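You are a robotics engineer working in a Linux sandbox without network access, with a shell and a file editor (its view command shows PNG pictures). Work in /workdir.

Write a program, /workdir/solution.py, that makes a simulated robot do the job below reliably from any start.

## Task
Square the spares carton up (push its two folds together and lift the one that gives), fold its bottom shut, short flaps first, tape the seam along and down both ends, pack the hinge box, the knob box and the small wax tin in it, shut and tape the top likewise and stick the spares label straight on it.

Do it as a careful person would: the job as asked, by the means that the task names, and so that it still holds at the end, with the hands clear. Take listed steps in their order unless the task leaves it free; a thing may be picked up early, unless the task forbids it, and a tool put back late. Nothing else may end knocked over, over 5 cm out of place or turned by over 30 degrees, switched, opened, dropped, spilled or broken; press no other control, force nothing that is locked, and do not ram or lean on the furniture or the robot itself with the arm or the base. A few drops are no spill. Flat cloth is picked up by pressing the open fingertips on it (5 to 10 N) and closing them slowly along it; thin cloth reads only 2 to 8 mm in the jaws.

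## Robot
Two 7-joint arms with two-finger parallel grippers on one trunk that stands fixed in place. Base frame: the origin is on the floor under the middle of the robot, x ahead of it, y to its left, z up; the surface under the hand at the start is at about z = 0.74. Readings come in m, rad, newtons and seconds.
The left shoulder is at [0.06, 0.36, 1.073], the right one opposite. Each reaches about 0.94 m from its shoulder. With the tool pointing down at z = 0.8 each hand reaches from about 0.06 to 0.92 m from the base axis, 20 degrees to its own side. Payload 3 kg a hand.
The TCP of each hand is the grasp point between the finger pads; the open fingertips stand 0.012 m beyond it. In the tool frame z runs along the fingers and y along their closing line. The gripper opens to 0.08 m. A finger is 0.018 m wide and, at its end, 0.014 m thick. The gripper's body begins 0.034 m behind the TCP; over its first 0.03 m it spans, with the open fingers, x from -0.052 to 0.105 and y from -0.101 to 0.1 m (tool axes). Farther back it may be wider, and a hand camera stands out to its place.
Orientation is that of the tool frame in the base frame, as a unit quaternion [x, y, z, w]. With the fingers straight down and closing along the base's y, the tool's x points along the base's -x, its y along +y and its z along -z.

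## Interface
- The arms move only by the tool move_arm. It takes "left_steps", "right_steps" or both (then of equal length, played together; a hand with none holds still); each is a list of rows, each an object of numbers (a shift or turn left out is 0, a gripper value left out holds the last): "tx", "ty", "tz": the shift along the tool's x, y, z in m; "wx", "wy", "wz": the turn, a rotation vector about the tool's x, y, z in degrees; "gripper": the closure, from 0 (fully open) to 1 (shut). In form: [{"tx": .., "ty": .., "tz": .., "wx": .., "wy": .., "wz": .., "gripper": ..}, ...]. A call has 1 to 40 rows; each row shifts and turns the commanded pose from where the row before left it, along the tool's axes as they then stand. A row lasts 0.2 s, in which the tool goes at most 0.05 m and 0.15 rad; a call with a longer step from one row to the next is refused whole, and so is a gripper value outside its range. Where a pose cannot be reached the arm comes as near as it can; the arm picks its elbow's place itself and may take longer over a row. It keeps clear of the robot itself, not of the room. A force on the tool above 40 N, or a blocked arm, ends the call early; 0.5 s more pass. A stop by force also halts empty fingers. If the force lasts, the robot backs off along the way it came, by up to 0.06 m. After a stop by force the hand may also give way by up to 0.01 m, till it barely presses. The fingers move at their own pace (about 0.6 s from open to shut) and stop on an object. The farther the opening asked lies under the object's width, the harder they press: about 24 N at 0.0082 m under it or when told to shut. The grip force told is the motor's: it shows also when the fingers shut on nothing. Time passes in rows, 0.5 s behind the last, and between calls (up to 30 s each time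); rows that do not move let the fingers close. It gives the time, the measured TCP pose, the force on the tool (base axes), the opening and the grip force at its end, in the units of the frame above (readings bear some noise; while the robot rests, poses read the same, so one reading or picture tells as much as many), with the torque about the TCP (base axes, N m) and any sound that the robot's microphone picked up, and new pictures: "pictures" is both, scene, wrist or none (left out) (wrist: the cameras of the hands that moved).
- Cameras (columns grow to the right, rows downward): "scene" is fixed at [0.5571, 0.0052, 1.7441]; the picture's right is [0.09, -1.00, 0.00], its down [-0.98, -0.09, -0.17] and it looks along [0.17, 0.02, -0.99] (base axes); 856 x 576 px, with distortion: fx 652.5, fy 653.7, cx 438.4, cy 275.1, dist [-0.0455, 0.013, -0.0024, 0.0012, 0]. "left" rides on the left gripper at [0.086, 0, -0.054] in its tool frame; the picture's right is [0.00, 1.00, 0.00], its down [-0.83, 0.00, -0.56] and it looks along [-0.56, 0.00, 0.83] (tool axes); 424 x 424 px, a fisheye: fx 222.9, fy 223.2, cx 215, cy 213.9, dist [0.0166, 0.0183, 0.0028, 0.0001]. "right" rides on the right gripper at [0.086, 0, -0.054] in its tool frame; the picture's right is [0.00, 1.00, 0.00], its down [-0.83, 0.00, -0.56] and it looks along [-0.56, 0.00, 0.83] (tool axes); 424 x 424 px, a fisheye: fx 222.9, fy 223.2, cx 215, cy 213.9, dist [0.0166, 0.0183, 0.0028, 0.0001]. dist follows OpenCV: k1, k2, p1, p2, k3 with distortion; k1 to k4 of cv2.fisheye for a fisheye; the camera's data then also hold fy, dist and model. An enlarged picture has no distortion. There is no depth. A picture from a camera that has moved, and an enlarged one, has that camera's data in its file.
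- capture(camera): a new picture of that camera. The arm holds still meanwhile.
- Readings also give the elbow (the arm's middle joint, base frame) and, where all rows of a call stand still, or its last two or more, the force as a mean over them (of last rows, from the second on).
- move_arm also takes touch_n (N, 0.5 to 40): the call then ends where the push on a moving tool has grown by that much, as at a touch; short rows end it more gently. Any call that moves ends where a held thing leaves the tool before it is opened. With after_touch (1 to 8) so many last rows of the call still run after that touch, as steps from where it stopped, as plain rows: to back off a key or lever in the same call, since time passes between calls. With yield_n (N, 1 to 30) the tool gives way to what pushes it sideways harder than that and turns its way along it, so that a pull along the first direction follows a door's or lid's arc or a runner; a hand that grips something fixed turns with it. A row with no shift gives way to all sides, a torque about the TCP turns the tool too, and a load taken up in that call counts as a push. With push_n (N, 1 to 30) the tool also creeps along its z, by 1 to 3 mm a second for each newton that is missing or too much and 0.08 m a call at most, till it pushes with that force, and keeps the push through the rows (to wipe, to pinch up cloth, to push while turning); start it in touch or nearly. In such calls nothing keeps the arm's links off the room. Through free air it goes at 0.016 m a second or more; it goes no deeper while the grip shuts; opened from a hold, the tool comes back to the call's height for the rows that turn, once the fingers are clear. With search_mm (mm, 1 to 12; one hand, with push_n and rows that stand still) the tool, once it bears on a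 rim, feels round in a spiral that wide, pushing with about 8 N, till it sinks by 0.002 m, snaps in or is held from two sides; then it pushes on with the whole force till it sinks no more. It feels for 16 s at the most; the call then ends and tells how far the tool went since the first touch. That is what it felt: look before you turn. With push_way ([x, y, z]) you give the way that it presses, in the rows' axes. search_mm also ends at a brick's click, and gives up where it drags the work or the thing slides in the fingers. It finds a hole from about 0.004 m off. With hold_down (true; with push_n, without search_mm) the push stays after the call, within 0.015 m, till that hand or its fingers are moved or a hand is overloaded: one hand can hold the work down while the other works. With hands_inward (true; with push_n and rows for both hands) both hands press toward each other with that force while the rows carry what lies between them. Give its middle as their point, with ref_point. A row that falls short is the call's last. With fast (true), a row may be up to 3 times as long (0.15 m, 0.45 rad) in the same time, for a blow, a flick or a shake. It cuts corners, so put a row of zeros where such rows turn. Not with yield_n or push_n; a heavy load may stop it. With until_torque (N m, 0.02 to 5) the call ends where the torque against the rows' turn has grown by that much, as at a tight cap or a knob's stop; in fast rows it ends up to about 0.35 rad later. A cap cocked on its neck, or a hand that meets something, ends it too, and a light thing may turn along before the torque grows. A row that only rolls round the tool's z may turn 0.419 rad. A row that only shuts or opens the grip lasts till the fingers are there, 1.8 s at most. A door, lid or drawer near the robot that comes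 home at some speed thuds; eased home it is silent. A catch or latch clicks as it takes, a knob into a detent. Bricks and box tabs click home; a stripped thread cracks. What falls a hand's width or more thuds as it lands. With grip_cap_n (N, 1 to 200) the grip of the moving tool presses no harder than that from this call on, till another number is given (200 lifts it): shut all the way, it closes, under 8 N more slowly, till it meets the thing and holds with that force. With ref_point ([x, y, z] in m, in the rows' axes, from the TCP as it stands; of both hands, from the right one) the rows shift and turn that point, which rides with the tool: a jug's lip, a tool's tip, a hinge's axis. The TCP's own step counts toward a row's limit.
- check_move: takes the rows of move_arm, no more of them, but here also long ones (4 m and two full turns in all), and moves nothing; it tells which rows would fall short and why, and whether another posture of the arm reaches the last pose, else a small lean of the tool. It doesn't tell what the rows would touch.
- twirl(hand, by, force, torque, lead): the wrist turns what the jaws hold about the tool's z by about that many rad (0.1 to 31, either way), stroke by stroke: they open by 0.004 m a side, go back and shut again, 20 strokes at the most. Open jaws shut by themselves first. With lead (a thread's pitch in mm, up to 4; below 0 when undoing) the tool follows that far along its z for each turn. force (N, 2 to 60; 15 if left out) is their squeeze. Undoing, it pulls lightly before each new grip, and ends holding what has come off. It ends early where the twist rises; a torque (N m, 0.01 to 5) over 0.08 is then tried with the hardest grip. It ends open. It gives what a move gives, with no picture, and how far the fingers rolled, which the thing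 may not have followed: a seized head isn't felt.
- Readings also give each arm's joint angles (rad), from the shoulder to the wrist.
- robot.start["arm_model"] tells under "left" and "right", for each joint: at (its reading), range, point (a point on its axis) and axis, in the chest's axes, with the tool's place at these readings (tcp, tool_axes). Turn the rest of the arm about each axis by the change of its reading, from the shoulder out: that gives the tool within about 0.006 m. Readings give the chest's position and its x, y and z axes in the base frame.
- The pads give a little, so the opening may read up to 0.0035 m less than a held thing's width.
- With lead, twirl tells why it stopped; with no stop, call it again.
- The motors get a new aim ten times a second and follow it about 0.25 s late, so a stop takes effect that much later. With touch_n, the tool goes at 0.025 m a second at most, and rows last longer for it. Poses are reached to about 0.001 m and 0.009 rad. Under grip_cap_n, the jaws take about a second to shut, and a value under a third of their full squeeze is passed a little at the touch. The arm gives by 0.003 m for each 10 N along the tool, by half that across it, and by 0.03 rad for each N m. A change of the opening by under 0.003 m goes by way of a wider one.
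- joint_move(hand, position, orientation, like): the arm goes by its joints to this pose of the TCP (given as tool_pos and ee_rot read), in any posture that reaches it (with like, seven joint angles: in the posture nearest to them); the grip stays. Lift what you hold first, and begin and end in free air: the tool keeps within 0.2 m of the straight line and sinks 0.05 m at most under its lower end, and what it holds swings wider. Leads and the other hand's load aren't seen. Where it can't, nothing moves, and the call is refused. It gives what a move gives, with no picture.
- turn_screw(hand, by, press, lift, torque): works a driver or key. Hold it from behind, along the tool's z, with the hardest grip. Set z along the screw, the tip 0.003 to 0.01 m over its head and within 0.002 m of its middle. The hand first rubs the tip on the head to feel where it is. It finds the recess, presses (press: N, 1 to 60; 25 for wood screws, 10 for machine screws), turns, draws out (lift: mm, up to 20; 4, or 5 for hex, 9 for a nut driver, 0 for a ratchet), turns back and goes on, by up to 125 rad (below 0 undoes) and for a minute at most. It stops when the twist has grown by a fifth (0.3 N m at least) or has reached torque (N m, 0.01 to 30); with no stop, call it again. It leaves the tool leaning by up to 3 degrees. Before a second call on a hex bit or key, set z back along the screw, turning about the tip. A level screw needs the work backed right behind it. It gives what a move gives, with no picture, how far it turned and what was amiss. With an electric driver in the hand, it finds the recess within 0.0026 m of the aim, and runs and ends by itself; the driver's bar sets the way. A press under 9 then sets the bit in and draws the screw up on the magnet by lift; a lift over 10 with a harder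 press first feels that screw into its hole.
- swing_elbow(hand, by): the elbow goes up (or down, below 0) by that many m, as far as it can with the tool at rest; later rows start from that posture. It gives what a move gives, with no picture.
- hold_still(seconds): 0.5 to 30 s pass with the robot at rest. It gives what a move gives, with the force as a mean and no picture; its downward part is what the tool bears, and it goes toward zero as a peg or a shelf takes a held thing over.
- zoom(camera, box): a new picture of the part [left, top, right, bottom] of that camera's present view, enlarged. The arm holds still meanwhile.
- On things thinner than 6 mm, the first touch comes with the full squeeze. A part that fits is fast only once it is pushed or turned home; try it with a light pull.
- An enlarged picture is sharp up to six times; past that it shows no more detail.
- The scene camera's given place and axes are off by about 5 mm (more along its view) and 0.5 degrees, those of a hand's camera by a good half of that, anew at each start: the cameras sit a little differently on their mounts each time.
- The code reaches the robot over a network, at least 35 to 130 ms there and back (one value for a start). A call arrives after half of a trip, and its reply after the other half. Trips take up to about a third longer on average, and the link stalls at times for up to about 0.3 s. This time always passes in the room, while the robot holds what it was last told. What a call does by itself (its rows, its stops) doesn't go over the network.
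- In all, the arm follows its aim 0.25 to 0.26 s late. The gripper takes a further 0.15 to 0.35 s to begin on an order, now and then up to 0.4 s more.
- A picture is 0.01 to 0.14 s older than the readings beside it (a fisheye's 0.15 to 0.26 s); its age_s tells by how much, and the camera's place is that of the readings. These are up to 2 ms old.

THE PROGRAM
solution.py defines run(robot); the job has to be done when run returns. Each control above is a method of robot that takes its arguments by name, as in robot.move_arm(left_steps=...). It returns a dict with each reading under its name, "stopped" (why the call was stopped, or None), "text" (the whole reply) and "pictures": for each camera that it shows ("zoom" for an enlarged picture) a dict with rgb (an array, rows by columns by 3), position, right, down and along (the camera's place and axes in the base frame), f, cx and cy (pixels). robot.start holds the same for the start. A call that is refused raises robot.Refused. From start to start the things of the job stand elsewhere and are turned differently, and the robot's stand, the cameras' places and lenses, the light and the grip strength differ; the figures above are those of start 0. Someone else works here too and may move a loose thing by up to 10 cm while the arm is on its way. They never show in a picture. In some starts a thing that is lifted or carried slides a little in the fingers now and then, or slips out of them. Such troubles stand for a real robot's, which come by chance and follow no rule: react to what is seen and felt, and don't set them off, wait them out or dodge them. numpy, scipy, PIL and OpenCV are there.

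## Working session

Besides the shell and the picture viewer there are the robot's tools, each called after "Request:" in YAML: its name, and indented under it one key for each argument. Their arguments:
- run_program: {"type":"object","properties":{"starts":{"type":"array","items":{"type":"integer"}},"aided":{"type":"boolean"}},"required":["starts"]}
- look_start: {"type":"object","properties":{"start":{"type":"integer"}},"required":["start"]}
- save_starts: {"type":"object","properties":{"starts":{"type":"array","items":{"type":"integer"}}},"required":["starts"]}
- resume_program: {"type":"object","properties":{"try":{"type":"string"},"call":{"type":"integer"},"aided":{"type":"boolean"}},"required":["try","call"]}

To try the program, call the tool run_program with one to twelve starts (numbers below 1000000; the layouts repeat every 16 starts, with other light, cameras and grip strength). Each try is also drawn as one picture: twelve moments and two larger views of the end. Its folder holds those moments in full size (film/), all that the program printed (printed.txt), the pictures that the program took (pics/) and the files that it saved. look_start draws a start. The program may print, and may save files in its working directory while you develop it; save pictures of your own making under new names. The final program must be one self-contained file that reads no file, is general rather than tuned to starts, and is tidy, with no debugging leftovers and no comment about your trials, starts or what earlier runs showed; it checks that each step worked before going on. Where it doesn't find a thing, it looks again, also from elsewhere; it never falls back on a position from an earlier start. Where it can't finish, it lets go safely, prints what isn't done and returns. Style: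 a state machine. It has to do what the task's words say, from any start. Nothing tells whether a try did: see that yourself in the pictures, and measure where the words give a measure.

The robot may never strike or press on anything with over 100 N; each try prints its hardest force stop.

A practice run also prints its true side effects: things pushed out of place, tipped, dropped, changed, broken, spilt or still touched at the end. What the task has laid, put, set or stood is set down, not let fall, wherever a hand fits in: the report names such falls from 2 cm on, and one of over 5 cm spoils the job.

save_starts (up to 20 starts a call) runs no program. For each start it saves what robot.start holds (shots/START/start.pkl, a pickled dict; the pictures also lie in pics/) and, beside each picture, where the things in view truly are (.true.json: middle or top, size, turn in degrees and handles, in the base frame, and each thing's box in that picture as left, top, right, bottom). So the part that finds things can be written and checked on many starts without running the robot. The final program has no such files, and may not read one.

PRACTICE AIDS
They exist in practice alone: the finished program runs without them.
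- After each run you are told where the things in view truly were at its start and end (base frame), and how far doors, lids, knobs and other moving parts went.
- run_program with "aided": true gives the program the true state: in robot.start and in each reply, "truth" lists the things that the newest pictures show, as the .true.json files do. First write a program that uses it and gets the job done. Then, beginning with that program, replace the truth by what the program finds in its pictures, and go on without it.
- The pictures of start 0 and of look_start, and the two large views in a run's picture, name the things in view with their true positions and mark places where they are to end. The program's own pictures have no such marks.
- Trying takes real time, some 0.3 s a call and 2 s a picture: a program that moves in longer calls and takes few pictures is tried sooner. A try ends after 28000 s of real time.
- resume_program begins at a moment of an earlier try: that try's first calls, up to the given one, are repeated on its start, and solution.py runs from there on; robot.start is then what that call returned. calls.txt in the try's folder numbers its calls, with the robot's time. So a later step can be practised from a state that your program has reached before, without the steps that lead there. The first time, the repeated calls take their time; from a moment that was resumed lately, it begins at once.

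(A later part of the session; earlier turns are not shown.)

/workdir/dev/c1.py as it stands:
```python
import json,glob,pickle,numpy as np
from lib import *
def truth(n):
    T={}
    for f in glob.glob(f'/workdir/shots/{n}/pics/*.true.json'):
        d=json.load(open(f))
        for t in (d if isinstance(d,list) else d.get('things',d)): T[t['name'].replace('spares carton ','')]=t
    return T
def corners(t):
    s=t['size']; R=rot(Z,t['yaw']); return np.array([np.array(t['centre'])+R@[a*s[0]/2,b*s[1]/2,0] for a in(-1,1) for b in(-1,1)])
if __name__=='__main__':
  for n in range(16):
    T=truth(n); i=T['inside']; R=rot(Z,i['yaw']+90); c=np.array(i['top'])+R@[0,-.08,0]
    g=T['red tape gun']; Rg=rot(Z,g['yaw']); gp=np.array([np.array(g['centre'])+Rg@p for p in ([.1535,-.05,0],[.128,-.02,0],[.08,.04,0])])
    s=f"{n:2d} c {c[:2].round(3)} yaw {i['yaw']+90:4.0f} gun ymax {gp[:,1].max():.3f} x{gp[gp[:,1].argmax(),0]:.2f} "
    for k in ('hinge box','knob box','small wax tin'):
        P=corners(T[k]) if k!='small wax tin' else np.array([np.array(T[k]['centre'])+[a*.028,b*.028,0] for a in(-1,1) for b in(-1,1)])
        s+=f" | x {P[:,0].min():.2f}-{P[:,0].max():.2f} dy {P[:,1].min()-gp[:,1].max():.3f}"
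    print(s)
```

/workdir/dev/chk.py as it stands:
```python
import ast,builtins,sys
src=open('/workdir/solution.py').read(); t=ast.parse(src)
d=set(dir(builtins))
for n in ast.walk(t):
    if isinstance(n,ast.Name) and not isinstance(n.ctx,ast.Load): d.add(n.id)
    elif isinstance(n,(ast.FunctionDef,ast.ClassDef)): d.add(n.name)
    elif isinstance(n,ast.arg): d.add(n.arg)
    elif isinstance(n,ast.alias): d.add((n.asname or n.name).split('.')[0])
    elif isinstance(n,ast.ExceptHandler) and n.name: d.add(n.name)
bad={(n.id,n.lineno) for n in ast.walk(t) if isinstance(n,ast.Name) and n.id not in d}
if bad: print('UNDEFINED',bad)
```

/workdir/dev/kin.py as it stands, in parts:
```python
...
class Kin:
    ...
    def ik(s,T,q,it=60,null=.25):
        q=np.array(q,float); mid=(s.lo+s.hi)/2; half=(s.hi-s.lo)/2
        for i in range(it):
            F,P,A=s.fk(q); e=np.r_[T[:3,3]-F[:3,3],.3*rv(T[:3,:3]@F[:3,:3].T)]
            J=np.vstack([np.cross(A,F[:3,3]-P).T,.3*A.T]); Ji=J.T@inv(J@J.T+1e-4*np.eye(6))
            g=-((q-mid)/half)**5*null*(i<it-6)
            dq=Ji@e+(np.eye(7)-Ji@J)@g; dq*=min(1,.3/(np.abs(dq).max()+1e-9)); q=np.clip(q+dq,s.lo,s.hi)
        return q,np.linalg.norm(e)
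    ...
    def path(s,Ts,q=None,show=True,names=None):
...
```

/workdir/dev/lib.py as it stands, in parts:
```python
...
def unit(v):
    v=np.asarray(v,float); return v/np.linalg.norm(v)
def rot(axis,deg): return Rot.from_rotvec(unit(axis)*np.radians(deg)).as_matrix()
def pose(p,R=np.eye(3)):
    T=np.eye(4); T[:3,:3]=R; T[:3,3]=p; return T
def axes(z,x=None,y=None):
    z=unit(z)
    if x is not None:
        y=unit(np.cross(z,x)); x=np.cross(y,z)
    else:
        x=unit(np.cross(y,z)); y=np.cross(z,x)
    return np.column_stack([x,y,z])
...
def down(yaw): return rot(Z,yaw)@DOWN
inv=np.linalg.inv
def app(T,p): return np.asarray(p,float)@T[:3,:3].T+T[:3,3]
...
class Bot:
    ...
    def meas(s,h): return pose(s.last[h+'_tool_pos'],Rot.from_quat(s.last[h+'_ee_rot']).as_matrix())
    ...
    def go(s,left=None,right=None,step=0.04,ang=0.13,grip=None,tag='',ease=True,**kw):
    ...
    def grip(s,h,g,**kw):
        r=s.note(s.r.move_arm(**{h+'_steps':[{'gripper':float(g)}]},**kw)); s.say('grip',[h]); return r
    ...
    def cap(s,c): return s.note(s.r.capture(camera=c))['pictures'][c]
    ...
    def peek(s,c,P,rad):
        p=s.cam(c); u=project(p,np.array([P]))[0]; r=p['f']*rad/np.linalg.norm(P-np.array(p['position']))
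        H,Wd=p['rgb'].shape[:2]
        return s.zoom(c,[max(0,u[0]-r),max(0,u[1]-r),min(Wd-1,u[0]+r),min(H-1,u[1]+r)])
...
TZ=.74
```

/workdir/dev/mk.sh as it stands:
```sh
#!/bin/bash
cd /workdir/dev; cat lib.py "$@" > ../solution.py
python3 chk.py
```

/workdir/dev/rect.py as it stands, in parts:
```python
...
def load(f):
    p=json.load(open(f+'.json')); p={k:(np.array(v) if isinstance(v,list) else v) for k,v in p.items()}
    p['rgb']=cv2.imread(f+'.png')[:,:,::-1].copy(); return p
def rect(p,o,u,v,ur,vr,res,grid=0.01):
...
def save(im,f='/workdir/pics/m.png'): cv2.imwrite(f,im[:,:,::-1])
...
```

View /workdir/pics/m.png

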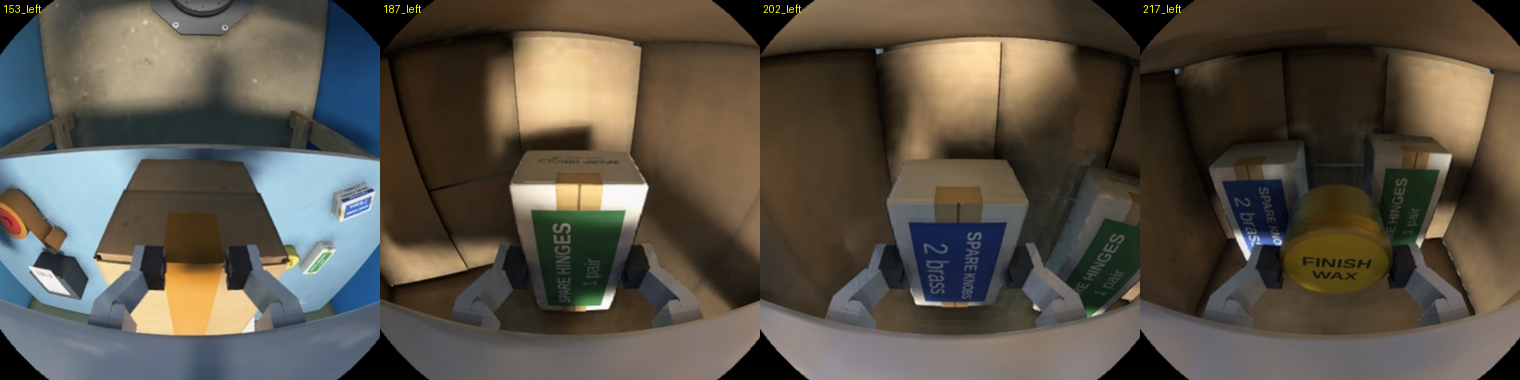

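```bash
cd /workdir/dev; python3 - <<'E'
from rect import *
from c1 import truth
p=load('/workdir/runs/002_start6/pics/003_zoom')
for n in range(16):
    t=truth(n)
    if 'label feeder' not in t or 'spares label' not in t: print(n,'-'); continue
    f=t['label feeder']; g=t['red tape gun']; F=pose(t['spares label']['centre'],rot(Z,f['yaw'])); G=pose(g['centre'],rot(Z,g['yaw']))
    print(n,f['centre'][:2],f['yaw'],'lab',(app(inv(F),f['centre']))[:2].round(3),'roll',app(inv(F)@G,[.037,.008,0])[:2].round(3),'roller',app(inv(F)@G,[.141,-.05,0])[:2].round(3),'handle end',app(inv(F)@G,[-.153,-.017,0])[:2].round(3))
t=truth(6); print(t.keys())
f=t['spares label']
R=rot(Z,f['yaw']); c=np.array(f['centre'])
a=rect(p,c,R[:,0],R[:,1],(-.08,.08),(-.09,.1),.0003)
save(np.hstack([a,cv2.resize(p['rgb'],(int(p['rgb'].shape[1]*a.shape[0]/p['rgb'].shape[0]),a.shape[0]))]))
E
```

```text
0 [0.854, -0.284] -80.0 lab [0.001 0.026] roll [-0.026 -0.197] roller [-0.121 -0.125] handle end [ 0.165 -0.198]
1 -
2 [0.813, -0.24] -95.0 lab [-0.     0.026] roll [ 0.053 -0.143] roller [-0.058 -0.102] handle end [ 0.237 -0.089]
3 [0.841, -0.4] -90.0 lab [0.    0.026] roll [ 0.028 -0.183] roller [-0.067 -0.111] handle end [ 0.22  -0.184]
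4 -
5 [0.864, -0.273] -113.0 lab [-0.     0.026] roll [ 0.142 -0.146] roller [ 0.028 -0.109] handle end [ 0.323 -0.086]
6 -
7 [0.847, -0.265] -61.0 lab [-0.001  0.026] roll [-0.08  -0.202] roller [-0.128 -0.094] handle end [ 0.087 -0.297]
8 -
9 [0.841, -0.3] -90.0 lab [0.    0.026] roll [ 0.028 -0.183] roller [-0.067 -0.111] handle end [ 0.22  -0.184]
10 [0.81, -0.413] -72.0 lab [-0.     0.025] roll [-0.017 -0.171] roller [-0.079 -0.07 ] handle end [ 0.162 -0.241]
11 [0.841, -0.4] -90.0 lab [0.    0.026] roll [ 0.028 -0.183] roller [-0.067 -0.111] handle end [ 0.22  -0.184]
12 [0.841, -0.3] -90.0 lab [0.    0.026] roll [ 0.028 -0.183] roller [-0.067 -0.111] handle end [ 0.22  -0.184]
13 -
14 [0.913, -0.27] -121.0 lab [0.001 0.026] roll [ 0.117 -0.137] roller [-0.001 -0.118] handle end [ 0.287 -0.049]
15 [0.901, -0.365] -91.0 lab [0.001 0.026] roll [ 0.12  -0.159] roller [ 0.007 -0.122] handle end [ 0.301 -0.098]
dict_keys(['spares carton', 'hinge box', 'inside', 'knob box', 'small wax tin', 'spares label', 'right bottom flap', 'back bottom flap', 'left bottom flap', 'front bottom flap', 'back wall', 'left wall', 'back top flap', 'red tape gun'])
```

View /workdir/pics/m.png

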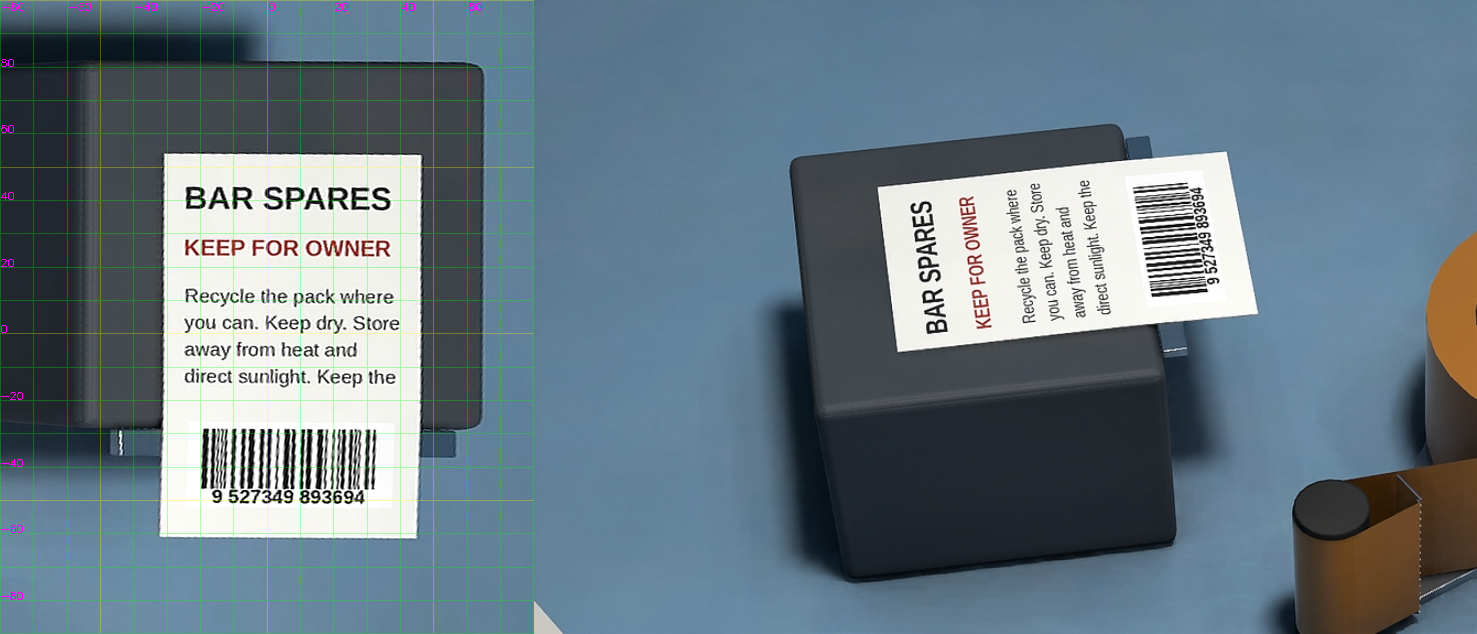

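```bash
cd /workdir/dev; cat > e14.py <<'E'
def run(robot):
    b=Bot(robot); t=b.truth['spares label']; F=pose(t['centre'],rot(Z,t['yaw'])); p=45 if t['yaw']>-70 else 66
    def H(y,z,p=p): a=np.radians(p); return F@pose([0,y,z],axes([0,np.cos(a),-np.sin(a)],x=-X))
    def st(tag): b.cap('right'); print(tag,b.truth['spares label'])
    z=.003 if p==45 else .006
    b.go(right=[pose([.6,-.3,1.05],down(-90)),H(-.1,.12)],grip=.6); st('pre')
    b.go(right=[H(-.07,.04),H(-.07,z)],step=.015); b.go(right=H(-.046,z),step=.006,tag='in'); st('in')
    b.grip('right',1); st('shut'); print(b.last['text'][-300:])
    b.go(right=H(-.05,.025),step=.005,tag='up'); st('up')
    b.go(right=H(-.07,.06),step=.008,tag='up2'); st('up2')
    b.go(right=H(-.1,.15),step=.012,tag='up3'); st('up3'); b.peek('scene',b.meas('right')[:3,3],.15)
    b.go(right=H(-.1,.17,20),step=.012,tag='flat'); st('flat'); print(b.last['text'][-300:])
E
./mk.sh e14.py
```

```text
(no output)
```

Request:
run_program:
  starts: [7,3]
  aided: true

```text
start 7: the program ran to its end; ended at 20 s after 16 calls; force stops 0; side effects: sp label is still touched; picture: runs/027_start7/film.png
truly, at the start (base frame, m): spares carton middle [0.674, 0.093, 0.742], turned -84.0 degrees; hinge box middle [0.602, 0.423, 0.755], turned -70.0 degrees; spares carton inside top [0.629, 0.088, 0.823], turned -84.0 degrees; knob box middle [0.7, 0.307, 0.758], turned -149.0 degrees; small wax tin middle [0.777, 0.436, 0.757], turned -105.0 degrees; spares label middle [0.825, -0.278, 0.815], turned -61.0 degrees; spares carton back bottom flap middle [0.601, -0.076, 0.751], turned to 0.0 degrees (shut 90.0, open 0.0); spares carton back wall middle [0.692, -0.066, 0.751], turned to 178.0 degrees (shut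 90.0, open 0.0); spares carton back top flap middle [0.782, -0.056, 0.751], turned to 0.0 degrees (shut 90.0, open 0.0); red tape gun middle [0.612, -0.344, 0.769], turned 82.0 degrees; label feeder middle [0.847, -0.265, 0.777], turned -61.0 degrees; spares carton front bottom flap middle [0.583, 0.083, 0.742], turned to 0.0 degrees (shut 90.0, open 0.0); spares carton left bottom flap middle [0.583, 0.113, 0.748], turned to 0.0 degrees (shut 90.0, open 0.0); spares carton left wall middle [0.67, 0.123, 0.748], turned to 2.0 degrees (shut 90.0, open 0.0); spares carton front top flap middle [0.764, 0.103, 0.742], turned to 0.0 degrees (shut 90.0, open 0.0); spares carton left top flap middle [0.757, 0.132, 0.748], turned to 0.0 degrees (shut 90.0, open 0.0)
truly, at the end (base frame, m): spares carton middle [0.674, 0.093, 0.742], turned -84.0 degrees; hinge box middle [0.602, 0.423, 0.755], turned -70.0 degrees; spares carton inside top [0.629, 0.088, 0.823], turned -84.0 degrees; knob box middle [0.7, 0.307, 0.758], turned -149.0 degrees; small wax tin middle [0.777, 0.436, 0.757], turned -105.0 degrees; spares label middle [0.776, -0.305, 0.957], turned -61.0 degrees; label feeder middle [0.848, -0.265, 0.777], turned -61.0 degrees; red tape gun middle [0.612, -0.344, 0.769], turned 82.0 degrees; spares carton right wall middle [0.695, -0.096, 0.745], turned to 2.0 degrees (shut 90.0, open 0.0); spares carton right top flap middle [0.782, -0.086, 0.745], turned to -0.0 degrees (shut 90.0, open 0.0); spares carton back wall middle [0.692, -0.066, 0.751], turned to 178.0 degrees (shut 90.0, open 0.0); spares carton back top flap middle [0.782, -0.056, 0.751], turned to 0.0 degrees (shut 90.0, open 0.0); spares carton back bottom flap middle [0.601, -0.076, 0.751],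 turned to 0.0 degrees (shut 90.0, open 0.0); spares carton left bottom flap middle [0.583, 0.113, 0.748], turned to 0.0 degrees (shut 90.0, open 0.0); spares carton left wall middle [0.67, 0.123, 0.748], turned to 2.0 degrees (shut 90.0, open 0.0); spares carton front bottom flap middle [0.583, 0.083, 0.742], turned to 0.0 degrees (shut 90.0, open 0.0)
truly, parts that move: spares carton back bottom flap turns from 90 (shut) to 0 (open) degrees: 0 at the start, 0 to 0 on the way, 0 at the end; spares carton back wall turns from 90 (shut) to 0 (open) degrees: 178 at the start, 178 to 178 on the way, 178 at the end; spares carton back top flap turns from 90 (shut) to 0 (open) degrees: 0 at the start, 0 to 0 on the way, 0 at the end; spares carton front bottom flap turns from 90 (shut) to 0 (open) degrees: 0 at the start, 0 to 0 on the way, 0 at the end; spares carton left bottom flap turns from 90 (shut) to 0 (open) degrees: 0 at the start, 0 to 0 on the way, 0 at the end; spares carton left wall turns from 90 (shut) to 0 (open) degrees: 2 at the start, 2 to 2 on the way, 2 at the end; spares carton front top flap turns from 90 (shut) to 0 (open) degrees: 0 at the start, 0 to 0 on the way, 0 at the end; spares carton left top flap turns from 90 (shut) to 0 (open) degrees: 0 at the start, 0 to 0 on the way, 0 at the end
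[5] r:[ 0.738 -0.327 0.936] e[ 0. -0. 1.] 0.3d F[-0.7 -0.7 0.3] w31.7
pre {'name': 'spares label', 'centre': [0.825, -0.278, 0.815], 'size': [0.076, 0.114, 0.0], 'yaw': -61.0, 'tilt': 0, 'foot_top_z': [0.814, 0.816]}
[8] r:[ 0.763 -0.312 0.816] e[-1. 0. -2.] 0.5d F[ 0.6 0.5 -0.1] w31.7
[9] in r:[ 0.785 -0.3 0.818] e[0. 1. 0.] 0.3d F[0.3 0.3 0.7] w31.7
in {'name': 'spares label', 'centre': [0.825, -0.278, 0.815], 'size': [0.076, 0.114, 0.0], 'yaw': -61.0, 'tilt': 0, 'foot_top_z': [0.814, 0.816]}
[11] grip r:[ 0.787 -0.299 0.836] e[ 2. 1. 18.] 2.0d F[-10.2 0.5 32.4] w0.5
shut {'name': 'spares label', 'centre': [0.829, -0.275, 0.827], 'size': [0.076, 0.114, 0.0], 'yaw': -60.0, 'tilt': 0, 'foot_top_z': [0.815, 0.84]}
orce: 40.1
right_joint angles: [-0.314, 0.85, 0.55, 1.646, 1.63, 0.014, -0.651]
right_elbow: [0.339, -0.4102, 1.2299]
right joints allow a turn about the tool's z of: [2.618, -5.76]
chest position: [-0.001, 0.0005, 1.0729]
chest axes: [[1.0, 0.0, 0.0011], [0.0, 1.0, -0.0003], [-0.0011, 0.0003, 1.0]]
[13] up r:[ 0.782 -0.302 0.84 ] e[ 1. -0. 0.] 0.3d F[1.3 0. 0.4] w0.3
up {'name': 'spares label', 'centre': [0.824, -0.279, 0.829], 'size': [0.076, 0.114, 0.0], 'yaw': -61.0, 'tilt': 2, 'foot_top_z': [0.815, 0.844]}
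[15] up2 r:[ 0.764 -0.312 0.875] e[-0. 0. 0.] 0.3d F[0.5 0.6 0. ] w0.3
up2 {'name': 'spares label', 'centre': [0.801, -0.29, 0.847], 'size': [0.076, 0.114, 0.0], 'yaw': -60.0, 'tilt': 34, 'foot_top_z': [0.815, 0.879]}
[18] up3 r:[ 0.737 -0.326 0.965] e[-0. 0. 0.] 0.4d F[ 0.3 -0.4 -0.1] w0.3
up3 {'name': 'spares label', 'centre': [0.764, -0.31, 0.923], 'size': [0.076, 0.114, 0.0], 'yaw': -60.0, 'tilt': 55, 'foot_top_z': [0.878, 0.969]}
[20] flat r:[ 0.737 -0.327 0.984] e[-0. -1. -0.] 0.4d F[ 0.3 -0.4 0.1] w0.3
flat {'name': 'spares label', 'centre': [0.776, -0.305, 0.957], 'size': [0.076, 0.114, 0.0], 'yaw': -61.0, 'tilt': 34, 'foot_top_z': [0.928, 0.986]}
grip_force: 40.0
right_joint angles: [-0.51, 0.386, 0.541, 2.026, 2.225, 0.494, -1.1]
right_elbow: [0.2423, -0.414, 1.3402]
right joints allow a turn about the tool's z of: [4.363, -2.618]
chest position: [0.0001, 0.0002, 1.0729]
chest axes: [[1.0, 0.0, -0.0001], [0.0, 1.0, 0.0], [0.0001, 0.0, 1.0]]

start 3: the program ran to its end; ended at 21 s after 16 calls; force stops 1, the hardest at 40 N; side effects: sp label is still touched; picture: runs/027_start3/film.png
truly, at the start (base frame, m): hinge box middle [0.779, 0.282, 0.755], turned 172.0 degrees; spares carton inside top [0.655, 0.0, 0.823], turned -90.0 degrees; knob box middle [0.597, 0.29, 0.758], turned -70.0 degrees; small wax tin middle [0.757, 0.182, 0.757], turned 26.0 degrees; spares label middle [0.815, -0.4, 0.815], turned -90.0 degrees; spares carton back bottom flap middle [0.609, -0.16, 0.751], turned to 0.0 degrees (shut 90.0, open 0.0); spares carton left bottom flap middle [0.613, 0.03, 0.748], turned to 0.0 degrees (shut 90.0, open 0.0); red tape gun middle [0.635, -0.466, 0.769], turned 82.0 degrees; spares carton back wall middle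 [0.7, -0.16, 0.751], turned to 178.0 degrees (shut 90.0, open 0.0); spares carton front bottom flap middle [0.609, 0.0, 0.742], turned to 0.0 degrees (shut 90.0, open 0.0); spares carton left wall middle [0.7, 0.03, 0.748], turned to 2.0 degrees (shut 90.0, open 0.0); spares carton back top flap middle [0.791, -0.16, 0.751], turned to 0.0 degrees (shut 90.0, open 0.0); label feeder middle [0.841, -0.4, 0.777], turned -90.0 degrees
truly, at the end (base frame, m): hinge box middle [0.779, 0.282, 0.755], turned 172.0 degrees; spares carton inside top [0.655, 0.0, 0.823], turned -90.0 degrees; knob box middle [0.597, 0.29, 0.758], turned -70.0 degrees; small wax tin middle [0.757, 0.182, 0.757], turned 26.0 degrees; spares label middle [0.771, -0.401, 0.952], turned -90.0 degrees; red tape gun middle [0.635, -0.466, 0.769], turned 82.0 degrees; label feeder middle [0.841, -0.4, 0.777], turned -90.0 degrees; spares carton right wall middle [0.7, -0.19, 0.745], turned to 2.0 degrees (shut 90.0, open 0.0); spares carton right top flap middle [0.787, -0.19, 0.745], turned to -0.0 degrees (shut 90.0, open 0.0); spares carton back wall middle [0.7, -0.16, 0.751], turned to 178.0 degrees (shut 90.0, open 0.0); spares carton back top flap middle [0.791, -0.16, 0.751], turned to 0.0 degrees (shut 90.0, open 0.0); spares carton back bottom flap middle [0.609, -0.16, 0.751], turned to 0.0 degrees (shut 90.0, open 0.0); spares carton left bottom flap middle [0.613, 0.03, 0.748], turned to 0.0 degrees (shut 90.0, open 0.0); spares carton front bottom flap middle [0.609, 0.0, 0.742], turned to 0.0 degrees (shut 90.0, open 0.0); spares carton left wall middle [0.7, 0.03, 0.748], turned to 2.0 degrees (shut 90.0, open 0.0)
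truly, parts that move: spares carton back bottom flap turns from 90 (shut) to 0 (open) degrees: 0 at the start, 0 to 0 on the way, 0 at the end; spares carton left bottom flap turns from 90 (shut) to 0 (open) degrees: 0 at the start, 0 to 0 on the way, 0 at the end; spares carton back wall turns from 90 (shut) to 0 (open) degrees: 178 at the start, 178 to 178 on the way, 178 at the end; spares carton front bottom flap turns from 90 (shut) to 0 (open) degrees: 0 at the start, 0 to 0 on the way, 0 at the end; spares carton left wall turns from 90 (shut) to 0 (open) degrees: 2 at the start, 2 to 2 on the way, 2 at the end; spares carton back top flap turns from 90 (shut) to 0 (open) degrees: 0 at the start, 0 to 0 on the way, 0 at the end; spares carton right wall turns from 90 (shut) to 0 (open) degrees: 2 at the start, 2 to 2 on the way, 2 at the end; spares carton right top flap turns from 90 (shut) to 0 (open) degrees: -0 at the start, -0 to -0 on the way, -0 at the end
[4] r:[ 0.715 -0.402 0.936] e[ 0. -3. 1.] 0.2d F[-0.1 0.4 0.4] w32.5
pre {'name': 'spares label', 'centre': [0.815, -0.4, 0.815], 'size': [0.076, 0.114, 0.0], 'yaw': -90.0, 'tilt': 0, 'foot_top_z': [0.814, 0.816]}
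[7] r:[ 0.745 -0.397 0.822] e[0. 3. 1.] 0.3d F[-0.3 0. 0.4] w32.5
[9] in r:[ 0.764 -0.399 0.82 ] e[-5. 1. -1.] 0.2d F[0.5 0.3 1.1] w32.5 STOP row 6 (right hand): the force on the tool passed its limit at 40
in {'name': 'spares label', 'centre': [0.815, -0.4, 0.815], 'size': [0.076, 0.114, 0.0], 'yaw': -90.0, 'tilt': 0, 'foot_top_z': [0.814, 0.816]}
[10] grip r:[ 0.763 -0.399 0.83 ] e[-0. 0. 10.] 1.3d F[-9. 1.3 18.3] w10.0
shut {'name': 'spares label', 'centre': [0.816, -0.4, 0.82], 'size': [0.076, 0.114, 0.0], 'yaw': -90.0, 'tilt': 0, 'foot_top_z': [0.815, 0.826]}
079, 0.693, 0.03, 1.897, 0.072, 0.106, 1.44]
right_elbow: [0.3256, -0.38, 1.2576]
right joints allow a turn about the tool's z of: [1.396, -5.934]
chest position: [-0.0008, 0.0, 1.0731]
chest axes: [[1.0, 0.0, 0.0007], [0.0, 1.0, -0.0002], [-0.0007, 0.0002, 1.0]]
stops so far: 1, the hardest at 40 N
[12] up r:[ 0.769 -0.399 0.845] e[4. 1. 5.] 1.6d F[11. 0.5 6.1] w3.1
up {'name': 'spares label', 'centre': [0.821, -0.4, 0.828], 'size': [0.076, 0.114, 0.0], 'yaw': -90.0, 'tilt': 0, 'foot_top_z': [0.815, 0.842]}
[14] up2 r:[ 0.746 -0.399 0.875] e[1. 1. 0.] 0.2d F[ 0.9 0.3 -0.9] w0.0
up2 {'name': 'spares label', 'centre': [0.792, -0.4, 0.842], 'size': [0.076, 0.114, 0.0], 'yaw': -90.0, 'tilt': 26, 'foot_top_z': [0.815, 0.869]}
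[16] up3 r:[ 0.714 -0.399 0.966] e[-1. 1. 1.] 0.2d F[-0.7 0.5 0.4] w0.0
up3 {'name': 'spares label', 'centre': [0.736, -0.4, 0.906], 'size': [0.076, 0.114, 0.0], 'yaw': -90.0, 'tilt': 72, 'foot_top_z': [0.852, 0.96]}
[21] flat r:[ 0.715 -0.401 0.984] e[ 0. -1. -1.] 0.4d F[-0.9 0.1 -0.1] w0.0
flat {'name': 'spares label', 'centre': [0.771, -0.401, 0.952], 'size': [0.076, 0.114, 0.0], 'yaw': -90.0, 'tilt': 35, 'foot_top_z': [0.922, 0.981]}
1.192, 0.826, -1.285, 2.164, 2.77, 0.648, -0.51]
right_elbow: [0.2269, -0.1603, 1.2699]
right joints allow a turn about the tool's z of: [2.967, -3.84]
chest position: [-0.0001, 0.0001, 1.073]
chest axes: [[1.0, 0.0, 0.0001], [0.0, 1.0, 0.0], [-0.0001, 0.0, 1.0]]
stops so far: 1, the hardest at 40 N
```

```bash
cd /workdir; cat > dev/mt.py <<'E'
import sys,glob,os
from PIL import Image,ImageDraw
# mt.py cols width globs...
cols,w=int(sys.argv[1]),int(sys.argv[2]); fs=[f for g in sys.argv[3:] for f in sorted(glob.glob('/workdir/'+g)) if not os.path.basename(f).startswith('000') or '000' in g]
ims=[Image.open(f).convert('RGB') for f in fs]
ims=[i.resize((w,int(i.height*w/i.width)),Image.LANCZOS) for i in ims]
rows=[ims[i:i+cols] for i in range(0,len(ims),cols)]
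W=Image.new('RGB',(w*min(cols,len(ims)),sum(max(i.height for i in r) for r in rows))); y=k=0
for r in rows:
    for j,i in enumerate(r):
        ImageDraw.Draw(i).text((3,3),fs[k].split('/')[3][-8:]+' '+os.path.basename(fs[k])[:-4],fill=(255,255,0)); k+=1; W.paste(i,(j*w,y))
    y+=max(i.height for i in r)
W.save('/workdir/pics/m.png'); print(len(fs),W.size)
E
python3 dev/mt.py 4 330 'runs/027_start7/pics/*.png' 'runs/027_start3/pics/00[5-7]*.png' 'runs/027_start3/pics/01[4-9]*.png'
```

```text
12 (1320, 990)
```

View /workdir/pics/m.png

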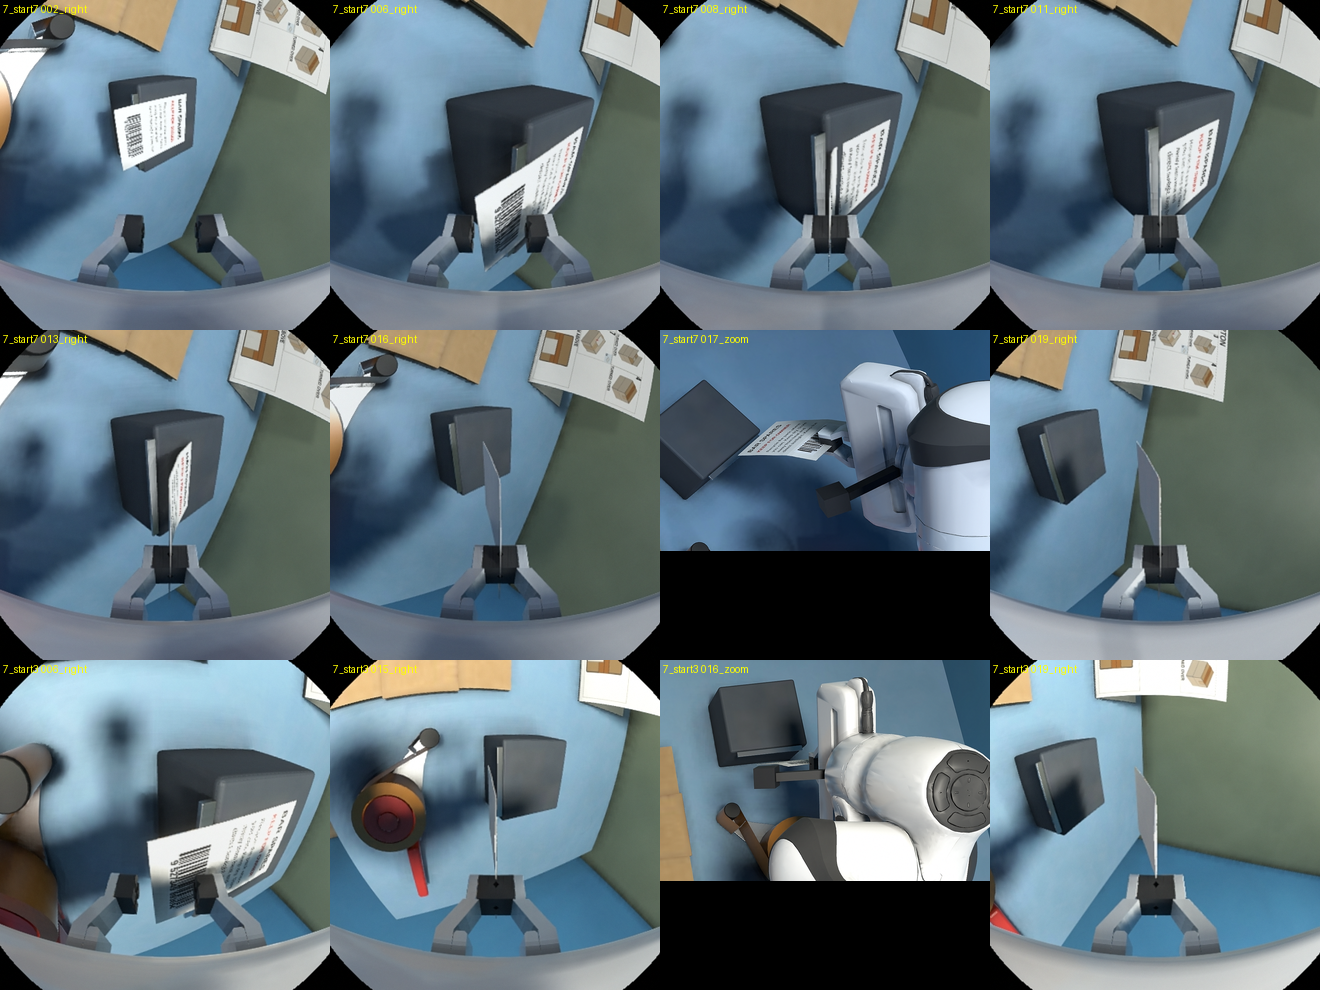

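```bash
cd /workdir
python3 dev/mt.py 4 400 'shots/?/pics/000_scene.png' 'shots/1?/pics/000_scene.png'
```

```text
16 (1600, 1076)
```

View /workdir/pics/m.png

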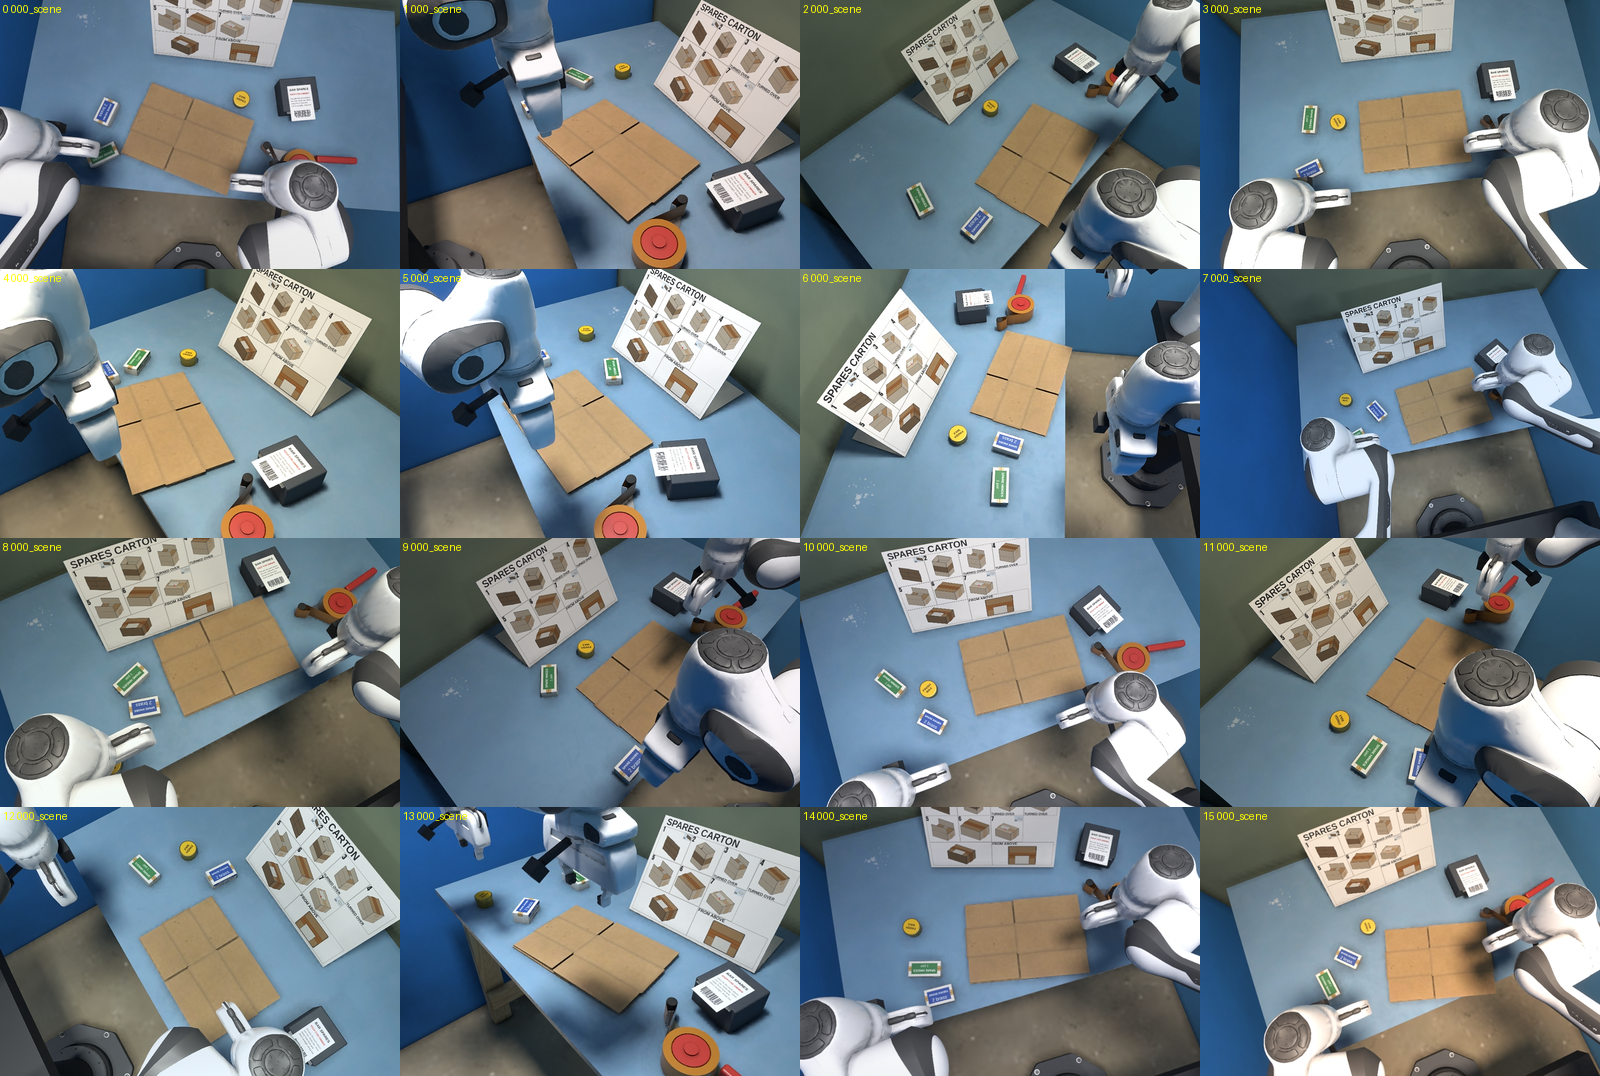

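```bash
cd /workdir/dev; cat > lay.py <<'E'
from c1 import *
import json
def truth(n):
    T={}
    for f in glob.glob(f'/workdir/shots/{n}/pics/*.true.json'):
        for t in json.load(open(f))['things']: T[t['name'].replace('spares carton ','')]=t
    return T
def layout(n):
    T=truth(n); i=T['inside']; R=rot(Z,i['yaw']+90); c=np.array(i['top'])+R@[0.045,-.08,0]; c[2]=TZ
    L={'carton':pose(c,R)}
    for k,nm in (('hinge','hinge box'),('knob','knob box'),('tin','small wax tin'),('gun','red tape gun'),('label','spares label')):
        if nm in T: L[k]=pose(T[nm]['centre'],rot(Z,T[nm]['yaw']))
    return L
def box(a,b,c=(0,0)): return np.array([[c[0]+x*a/2,c[1]+y*b/2,0] for x,y in ((-1,-1),(1,-1),(1,1),(-1,1))])
if __name__=='__main__':
  ims=[]
  for n in range(16):
    L=layout(n); im=np.full((190,400,3),255,np.uint8); px=lambda P: np.int32(np.c_[(.6-P[:,1])*300,(1.05-P[:,0])*300])
    def poly(T,P,c): cv2.polylines(im,[px(app(T,P))],True,c,1,cv2.LINE_AA)
    for y in np.arange(-.7,.61,.1): cv2.polylines(im,[px(np.array([[.5,y],[1.05,y]]))],False,(235,235,235) if abs(y)>.01 else (150,150,150))
    for x in np.arange(.5,1.05,.1): cv2.polylines(im,[px(np.array([[x,-.7],[x,.6]]))],False,(235,235,235))
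    circ=lambda r,c=(0,0): np.array([[c[0]+r*np.cos(a),c[1]+r*np.sin(a),0] for a in np.linspace(0,6.28,20)])
    poly(L['carton'],box(.262,.38),(0,100,200))
    for k,P,c in (('hinge',box(.1,.048),(0,150,0)),('knob',box(.085,.052),(255,0,0)),('tin',circ(.028),(0,180,220)),('label',box(.12,.118,(0,.026)),(0,0,0)),('gun',circ(.054,(.037,.008)),(0,0,255)),('gun',circ(.0125,(.141,-.05)),(0,0,255)),('gun',box(.13,.022,(-.087,-.017)),(0,0,255))):
        if k in L: poly(L[k],P,c)
    cv2.putText(im,str(n),(3,15),0,.5,(0,0,0)); ims.append(im)
    print(n,' '.join(f"{k}({T[0,3]:.2f},{T[1,3]:.2f},{np.degrees(np.arctan2(T[1,0],T[0,0])):.0f})" for k,T in L.items()))
  cv2.imwrite('/workdir/pics/m.png',np.vstack([np.hstack(ims[i:i+4]) for i in range(0,16,4)]))
E
python3 lay.py
```

```text
0 carton(0.70,0.06,-17) hinge(0.61,0.34,121) knob(0.75,0.34,162) tin(0.84,-0.10,72) gun(0.64,-0.33,92) label(0.83,-0.29,-80)
1 carton(0.72,-0.19,17) hinge(0.74,0.16,119) knob(0.57,0.07,6) tin(0.90,0.13,-172) gun(0.67,-0.54,65) label(0.89,-0.47,-94)
2 carton(0.65,0.17,11) hinge(0.82,0.53,165) knob(0.64,0.47,95) tin(0.91,0.14,179) gun(0.65,-0.32,94) label(0.79,-0.24,-95)
3 carton(0.70,-0.08,0) hinge(0.78,0.28,172) knob(0.60,0.29,-70) tin(0.76,0.18,26) gun(0.64,-0.47,82) label(0.81,-0.40,-90)
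4 carton(0.71,0.04,-12) hinge(0.77,0.31,36) knob(0.66,0.30,88) tin(0.92,0.23,129) gun(0.70,-0.39,80) label(0.84,-0.28,-99)
5 carton(0.70,0.02,7) hinge(0.90,0.14,-113) knob(0.70,0.31,179) tin(0.91,0.37,154) gun(0.65,-0.37,78) label(0.84,-0.26,-113)
6 carton(0.71,-0.03,-13) hinge(0.75,0.36,94) knob(0.74,0.23,-12) tin(0.90,0.22,48) gun(0.75,-0.38,82) label(0.91,-0.34,-75)
7 carton(0.68,0.01,6) hinge(0.60,0.42,-70) knob(0.70,0.31,-149) tin(0.78,0.44,-105) gun(0.61,-0.34,82) label(0.82,-0.28,-61)
8 carton(0.73,-0.15,-4) hinge(0.78,0.14,109) knob(0.68,0.13,74) tin(0.58,0.28,45) gun(0.71,-0.57,98) label(0.87,-0.39,-94)
9 carton(0.70,0.02,0) hinge(0.90,0.25,-41) knob(0.55,0.27,-90) tin(0.91,0.09,51) gun(0.64,-0.37,82) label(0.81,-0.30,-90)
10 carton(0.74,-0.12,-6) hinge(0.82,0.31,-148) knob(0.65,0.22,-137) tin(0.76,0.20,-66) gun(0.62,-0.50,79) label(0.79,-0.42,-72)
11 carton(0.70,-0.08,0) hinge(0.71,0.26,89) knob(0.58,0.21,-70) tin(0.83,0.22,-30) gun(0.64,-0.47,82) label(0.81,-0.40,-90)
12 carton(0.70,0.02,0) hinge(0.69,0.39,103) knob(0.89,0.25,-3) tin(0.85,0.38,-157) gun(0.64,-0.37,82) label(0.81,-0.30,-90)
13 carton(0.73,-0.06,10) hinge(0.91,0.26,88) knob(0.68,0.21,35) tin(0.60,0.35,-154) gun(0.66,-0.48,89) label(0.81,-0.40,-99)
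14 carton(0.68,0.05,-11) hinge(0.67,0.38,75) knob(0.58,0.36,-91) tin(0.81,0.39,65) gun(0.71,-0.32,79) label(0.89,-0.26,-121)
15 carton(0.66,-0.15,-18) hinge(0.73,0.25,7) knob(0.79,0.15,-137) tin(0.87,0.04,0) gun(0.73,-0.52,100) label(0.88,-0.36,-91)
```

View /workdir/pics/m.png

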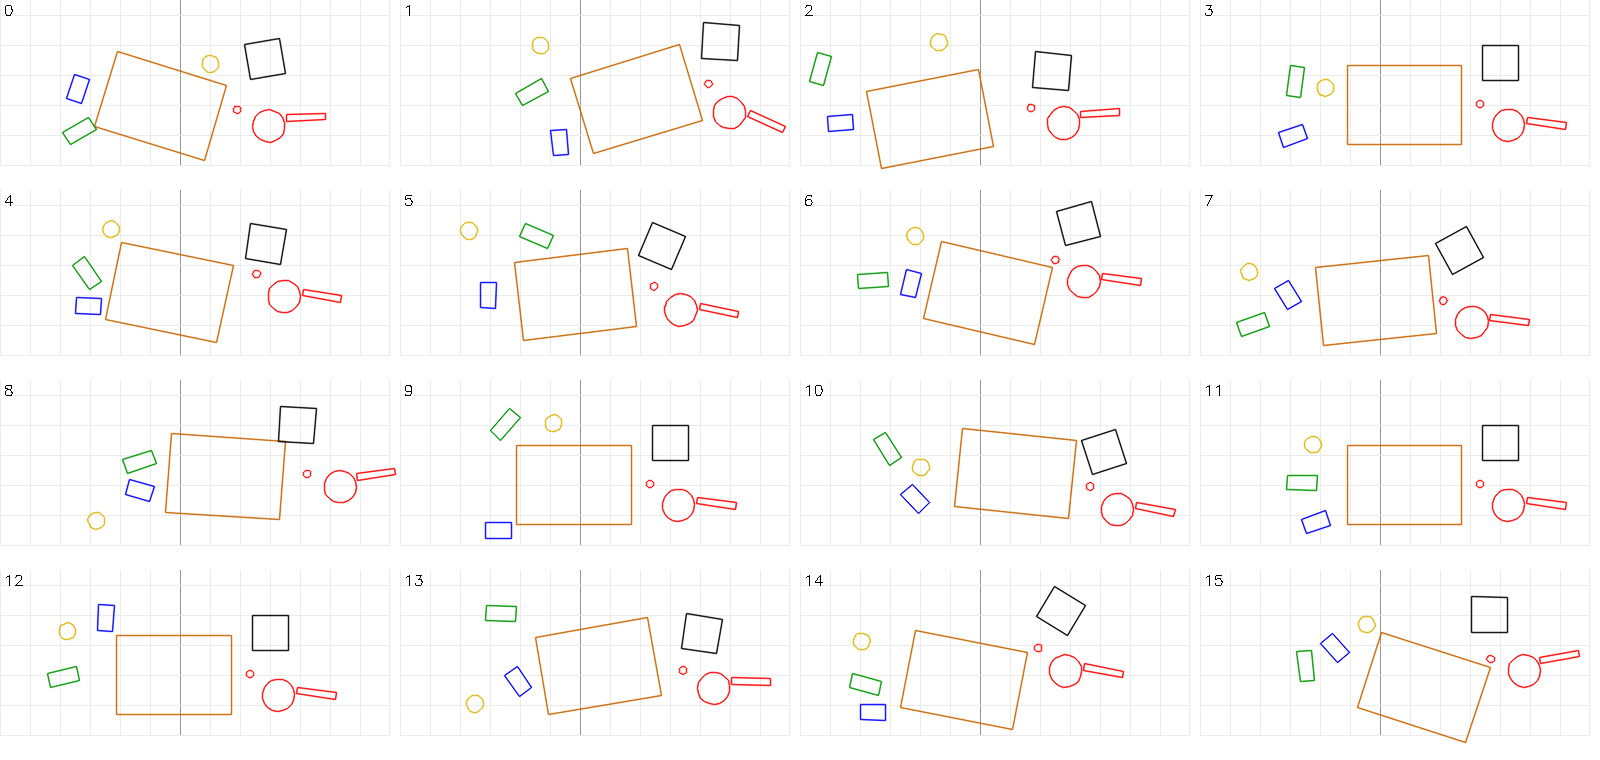

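```bash
cd /workdir/dev; cat > pl.py <<'E'
from lay import *
from kin import Kin
def outline(P,n=6): return np.vstack([P[i]+(P[(i+1)%len(P)]-P[i])*s for i in range(len(P)) for s in np.arange(n)/n])
circ=lambda r,c=(0,0): np.array([[c[0]+r*np.cos(a),c[1]+r*np.sin(a),0] for a in np.linspace(0,6.28,20)])
def gap(P,c,h): d=np.abs(P[:,:2]-c)-h; return np.where((d>0).any(1),np.linalg.norm(np.maximum(d,0),axis=1),d.max(1)).min()
for n in range(16):
    L=layout(n)
    low=np.vstack([app(L['hinge'],outline(box(.1,.048))),app(L['knob'],outline(box(.085,.052))),app(L['tin'],circ(.028))])
    tall=np.vstack([app(L['gun'],np.vstack([circ(.054,(.037,.008)),circ(.0125,(.141,-.05)),circ(.004,(.128,-.023))])),app(L['label'],outline(box(.12,.142,(0,.014))))])
    ys=np.arange(-.2,.2,.005)
    c=[min(gap(low,[.645,y],[.131,.19]),gap(low,[.645,y],[.036,.222]),gap(tall,[.645,y],[.131,.19]),gap(tall,[.645,y],[.102,.246]),gap(tall,[.645,y],[.02,.27])) for y in ys]
    i=np.argmax(np.minimum(c,.03)-.01*np.abs(ys))
    s=[min(gap(low,[.64,y],[.14,.16]),gap(tall,[.64,y],[.14,.16]),gap(tall,[.64,y],[.105,.21])) for y in ys]; j=np.argmax(np.minimum(s,.04)-.05*np.abs(ys))
    print(n,'flat %.3f clear %.3f (from %.2f) station %.3f clear %.3f'%(ys[i],c[i],L['carton'][1,3],ys[j],s[j]))
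k=Kin('left')
for z in (.775,.83,.95,1.0):
  for lean in (0,10,20,30,40):
    q=k.at; d=unit([.8,-.2,0]); ok=0
    for r in np.arange(.6,1.0,.01):
        q,e=k.ik(pose(np.array([.06,.36,z])+r*d,rot(np.cross(d,Z),lean)@down(-14)),q,30)
        if e<1e-3 and q[3]>.65: ok=r
    print(z,lean,round(ok,2),end=' | ')
  print()
E
python3 pl.py
```

```text
0 flat 0.065 clear -0.007 (from 0.06) station 0.085 clear 0.035
1 flat -0.175 clear -0.000 (from -0.19) station -0.165 clear 0.043
2 flat 0.135 clear 0.031 (from 0.17) station 0.095 clear 0.043
3 flat -0.055 clear 0.016 (from -0.08) station -0.050 clear 0.044
4 flat 0.015 clear 0.020 (from 0.04) station 0.005 clear 0.043
5 flat 0.035 clear 0.023 (from 0.02) station 0.020 clear 0.044
6 flat -0.025 clear 0.019 (from -0.03) station -0.005 clear 0.041
7 flat 0.050 clear -0.004 (from 0.01) station 0.055 clear 0.044
8 flat -0.150 clear 0.015 (from -0.15) station -0.120 clear 0.040
9 flat 0.030 clear 0.005 (from 0.02) station 0.030 clear 0.038
10 flat -0.075 clear 0.021 (from -0.12) station -0.035 clear 0.043
11 flat -0.055 clear 0.013 (from -0.08) station -0.035 clear 0.040
12 flat 0.060 clear 0.030 (from 0.02) station 0.030 clear 0.041
13 flat -0.075 clear 0.009 (from -0.06) station -0.040 clear 0.040
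14 flat 0.070 clear 0.023 (from 0.05) station 0.050 clear 0.041
15 flat -0.100 clear 0.011 (from -0.15) station -0.100 clear 0.042
0.775 0 0.79 | 0.775 10 0.83 | 0.775 20 0.85 | 0.775 30 0.87 | 0.775 40 0.88 | 
0.83 0 0.8 | 0.83 10 0.83 | 0.83 20 0.86 | 0.83 30 0.88 | 0.83 40 0.9 | 
0.95 0 0.79 | 0.95 10 0.83 | 0.95 20 0.86 | 0.95 30 0.89 | 0.95 40 0.91 | 
1.0 0 0.79 | 1.0 10 0.82 | 1.0 20 0.86 | 1.0 30 0.89 | 1.0 40 0.91 | 
```

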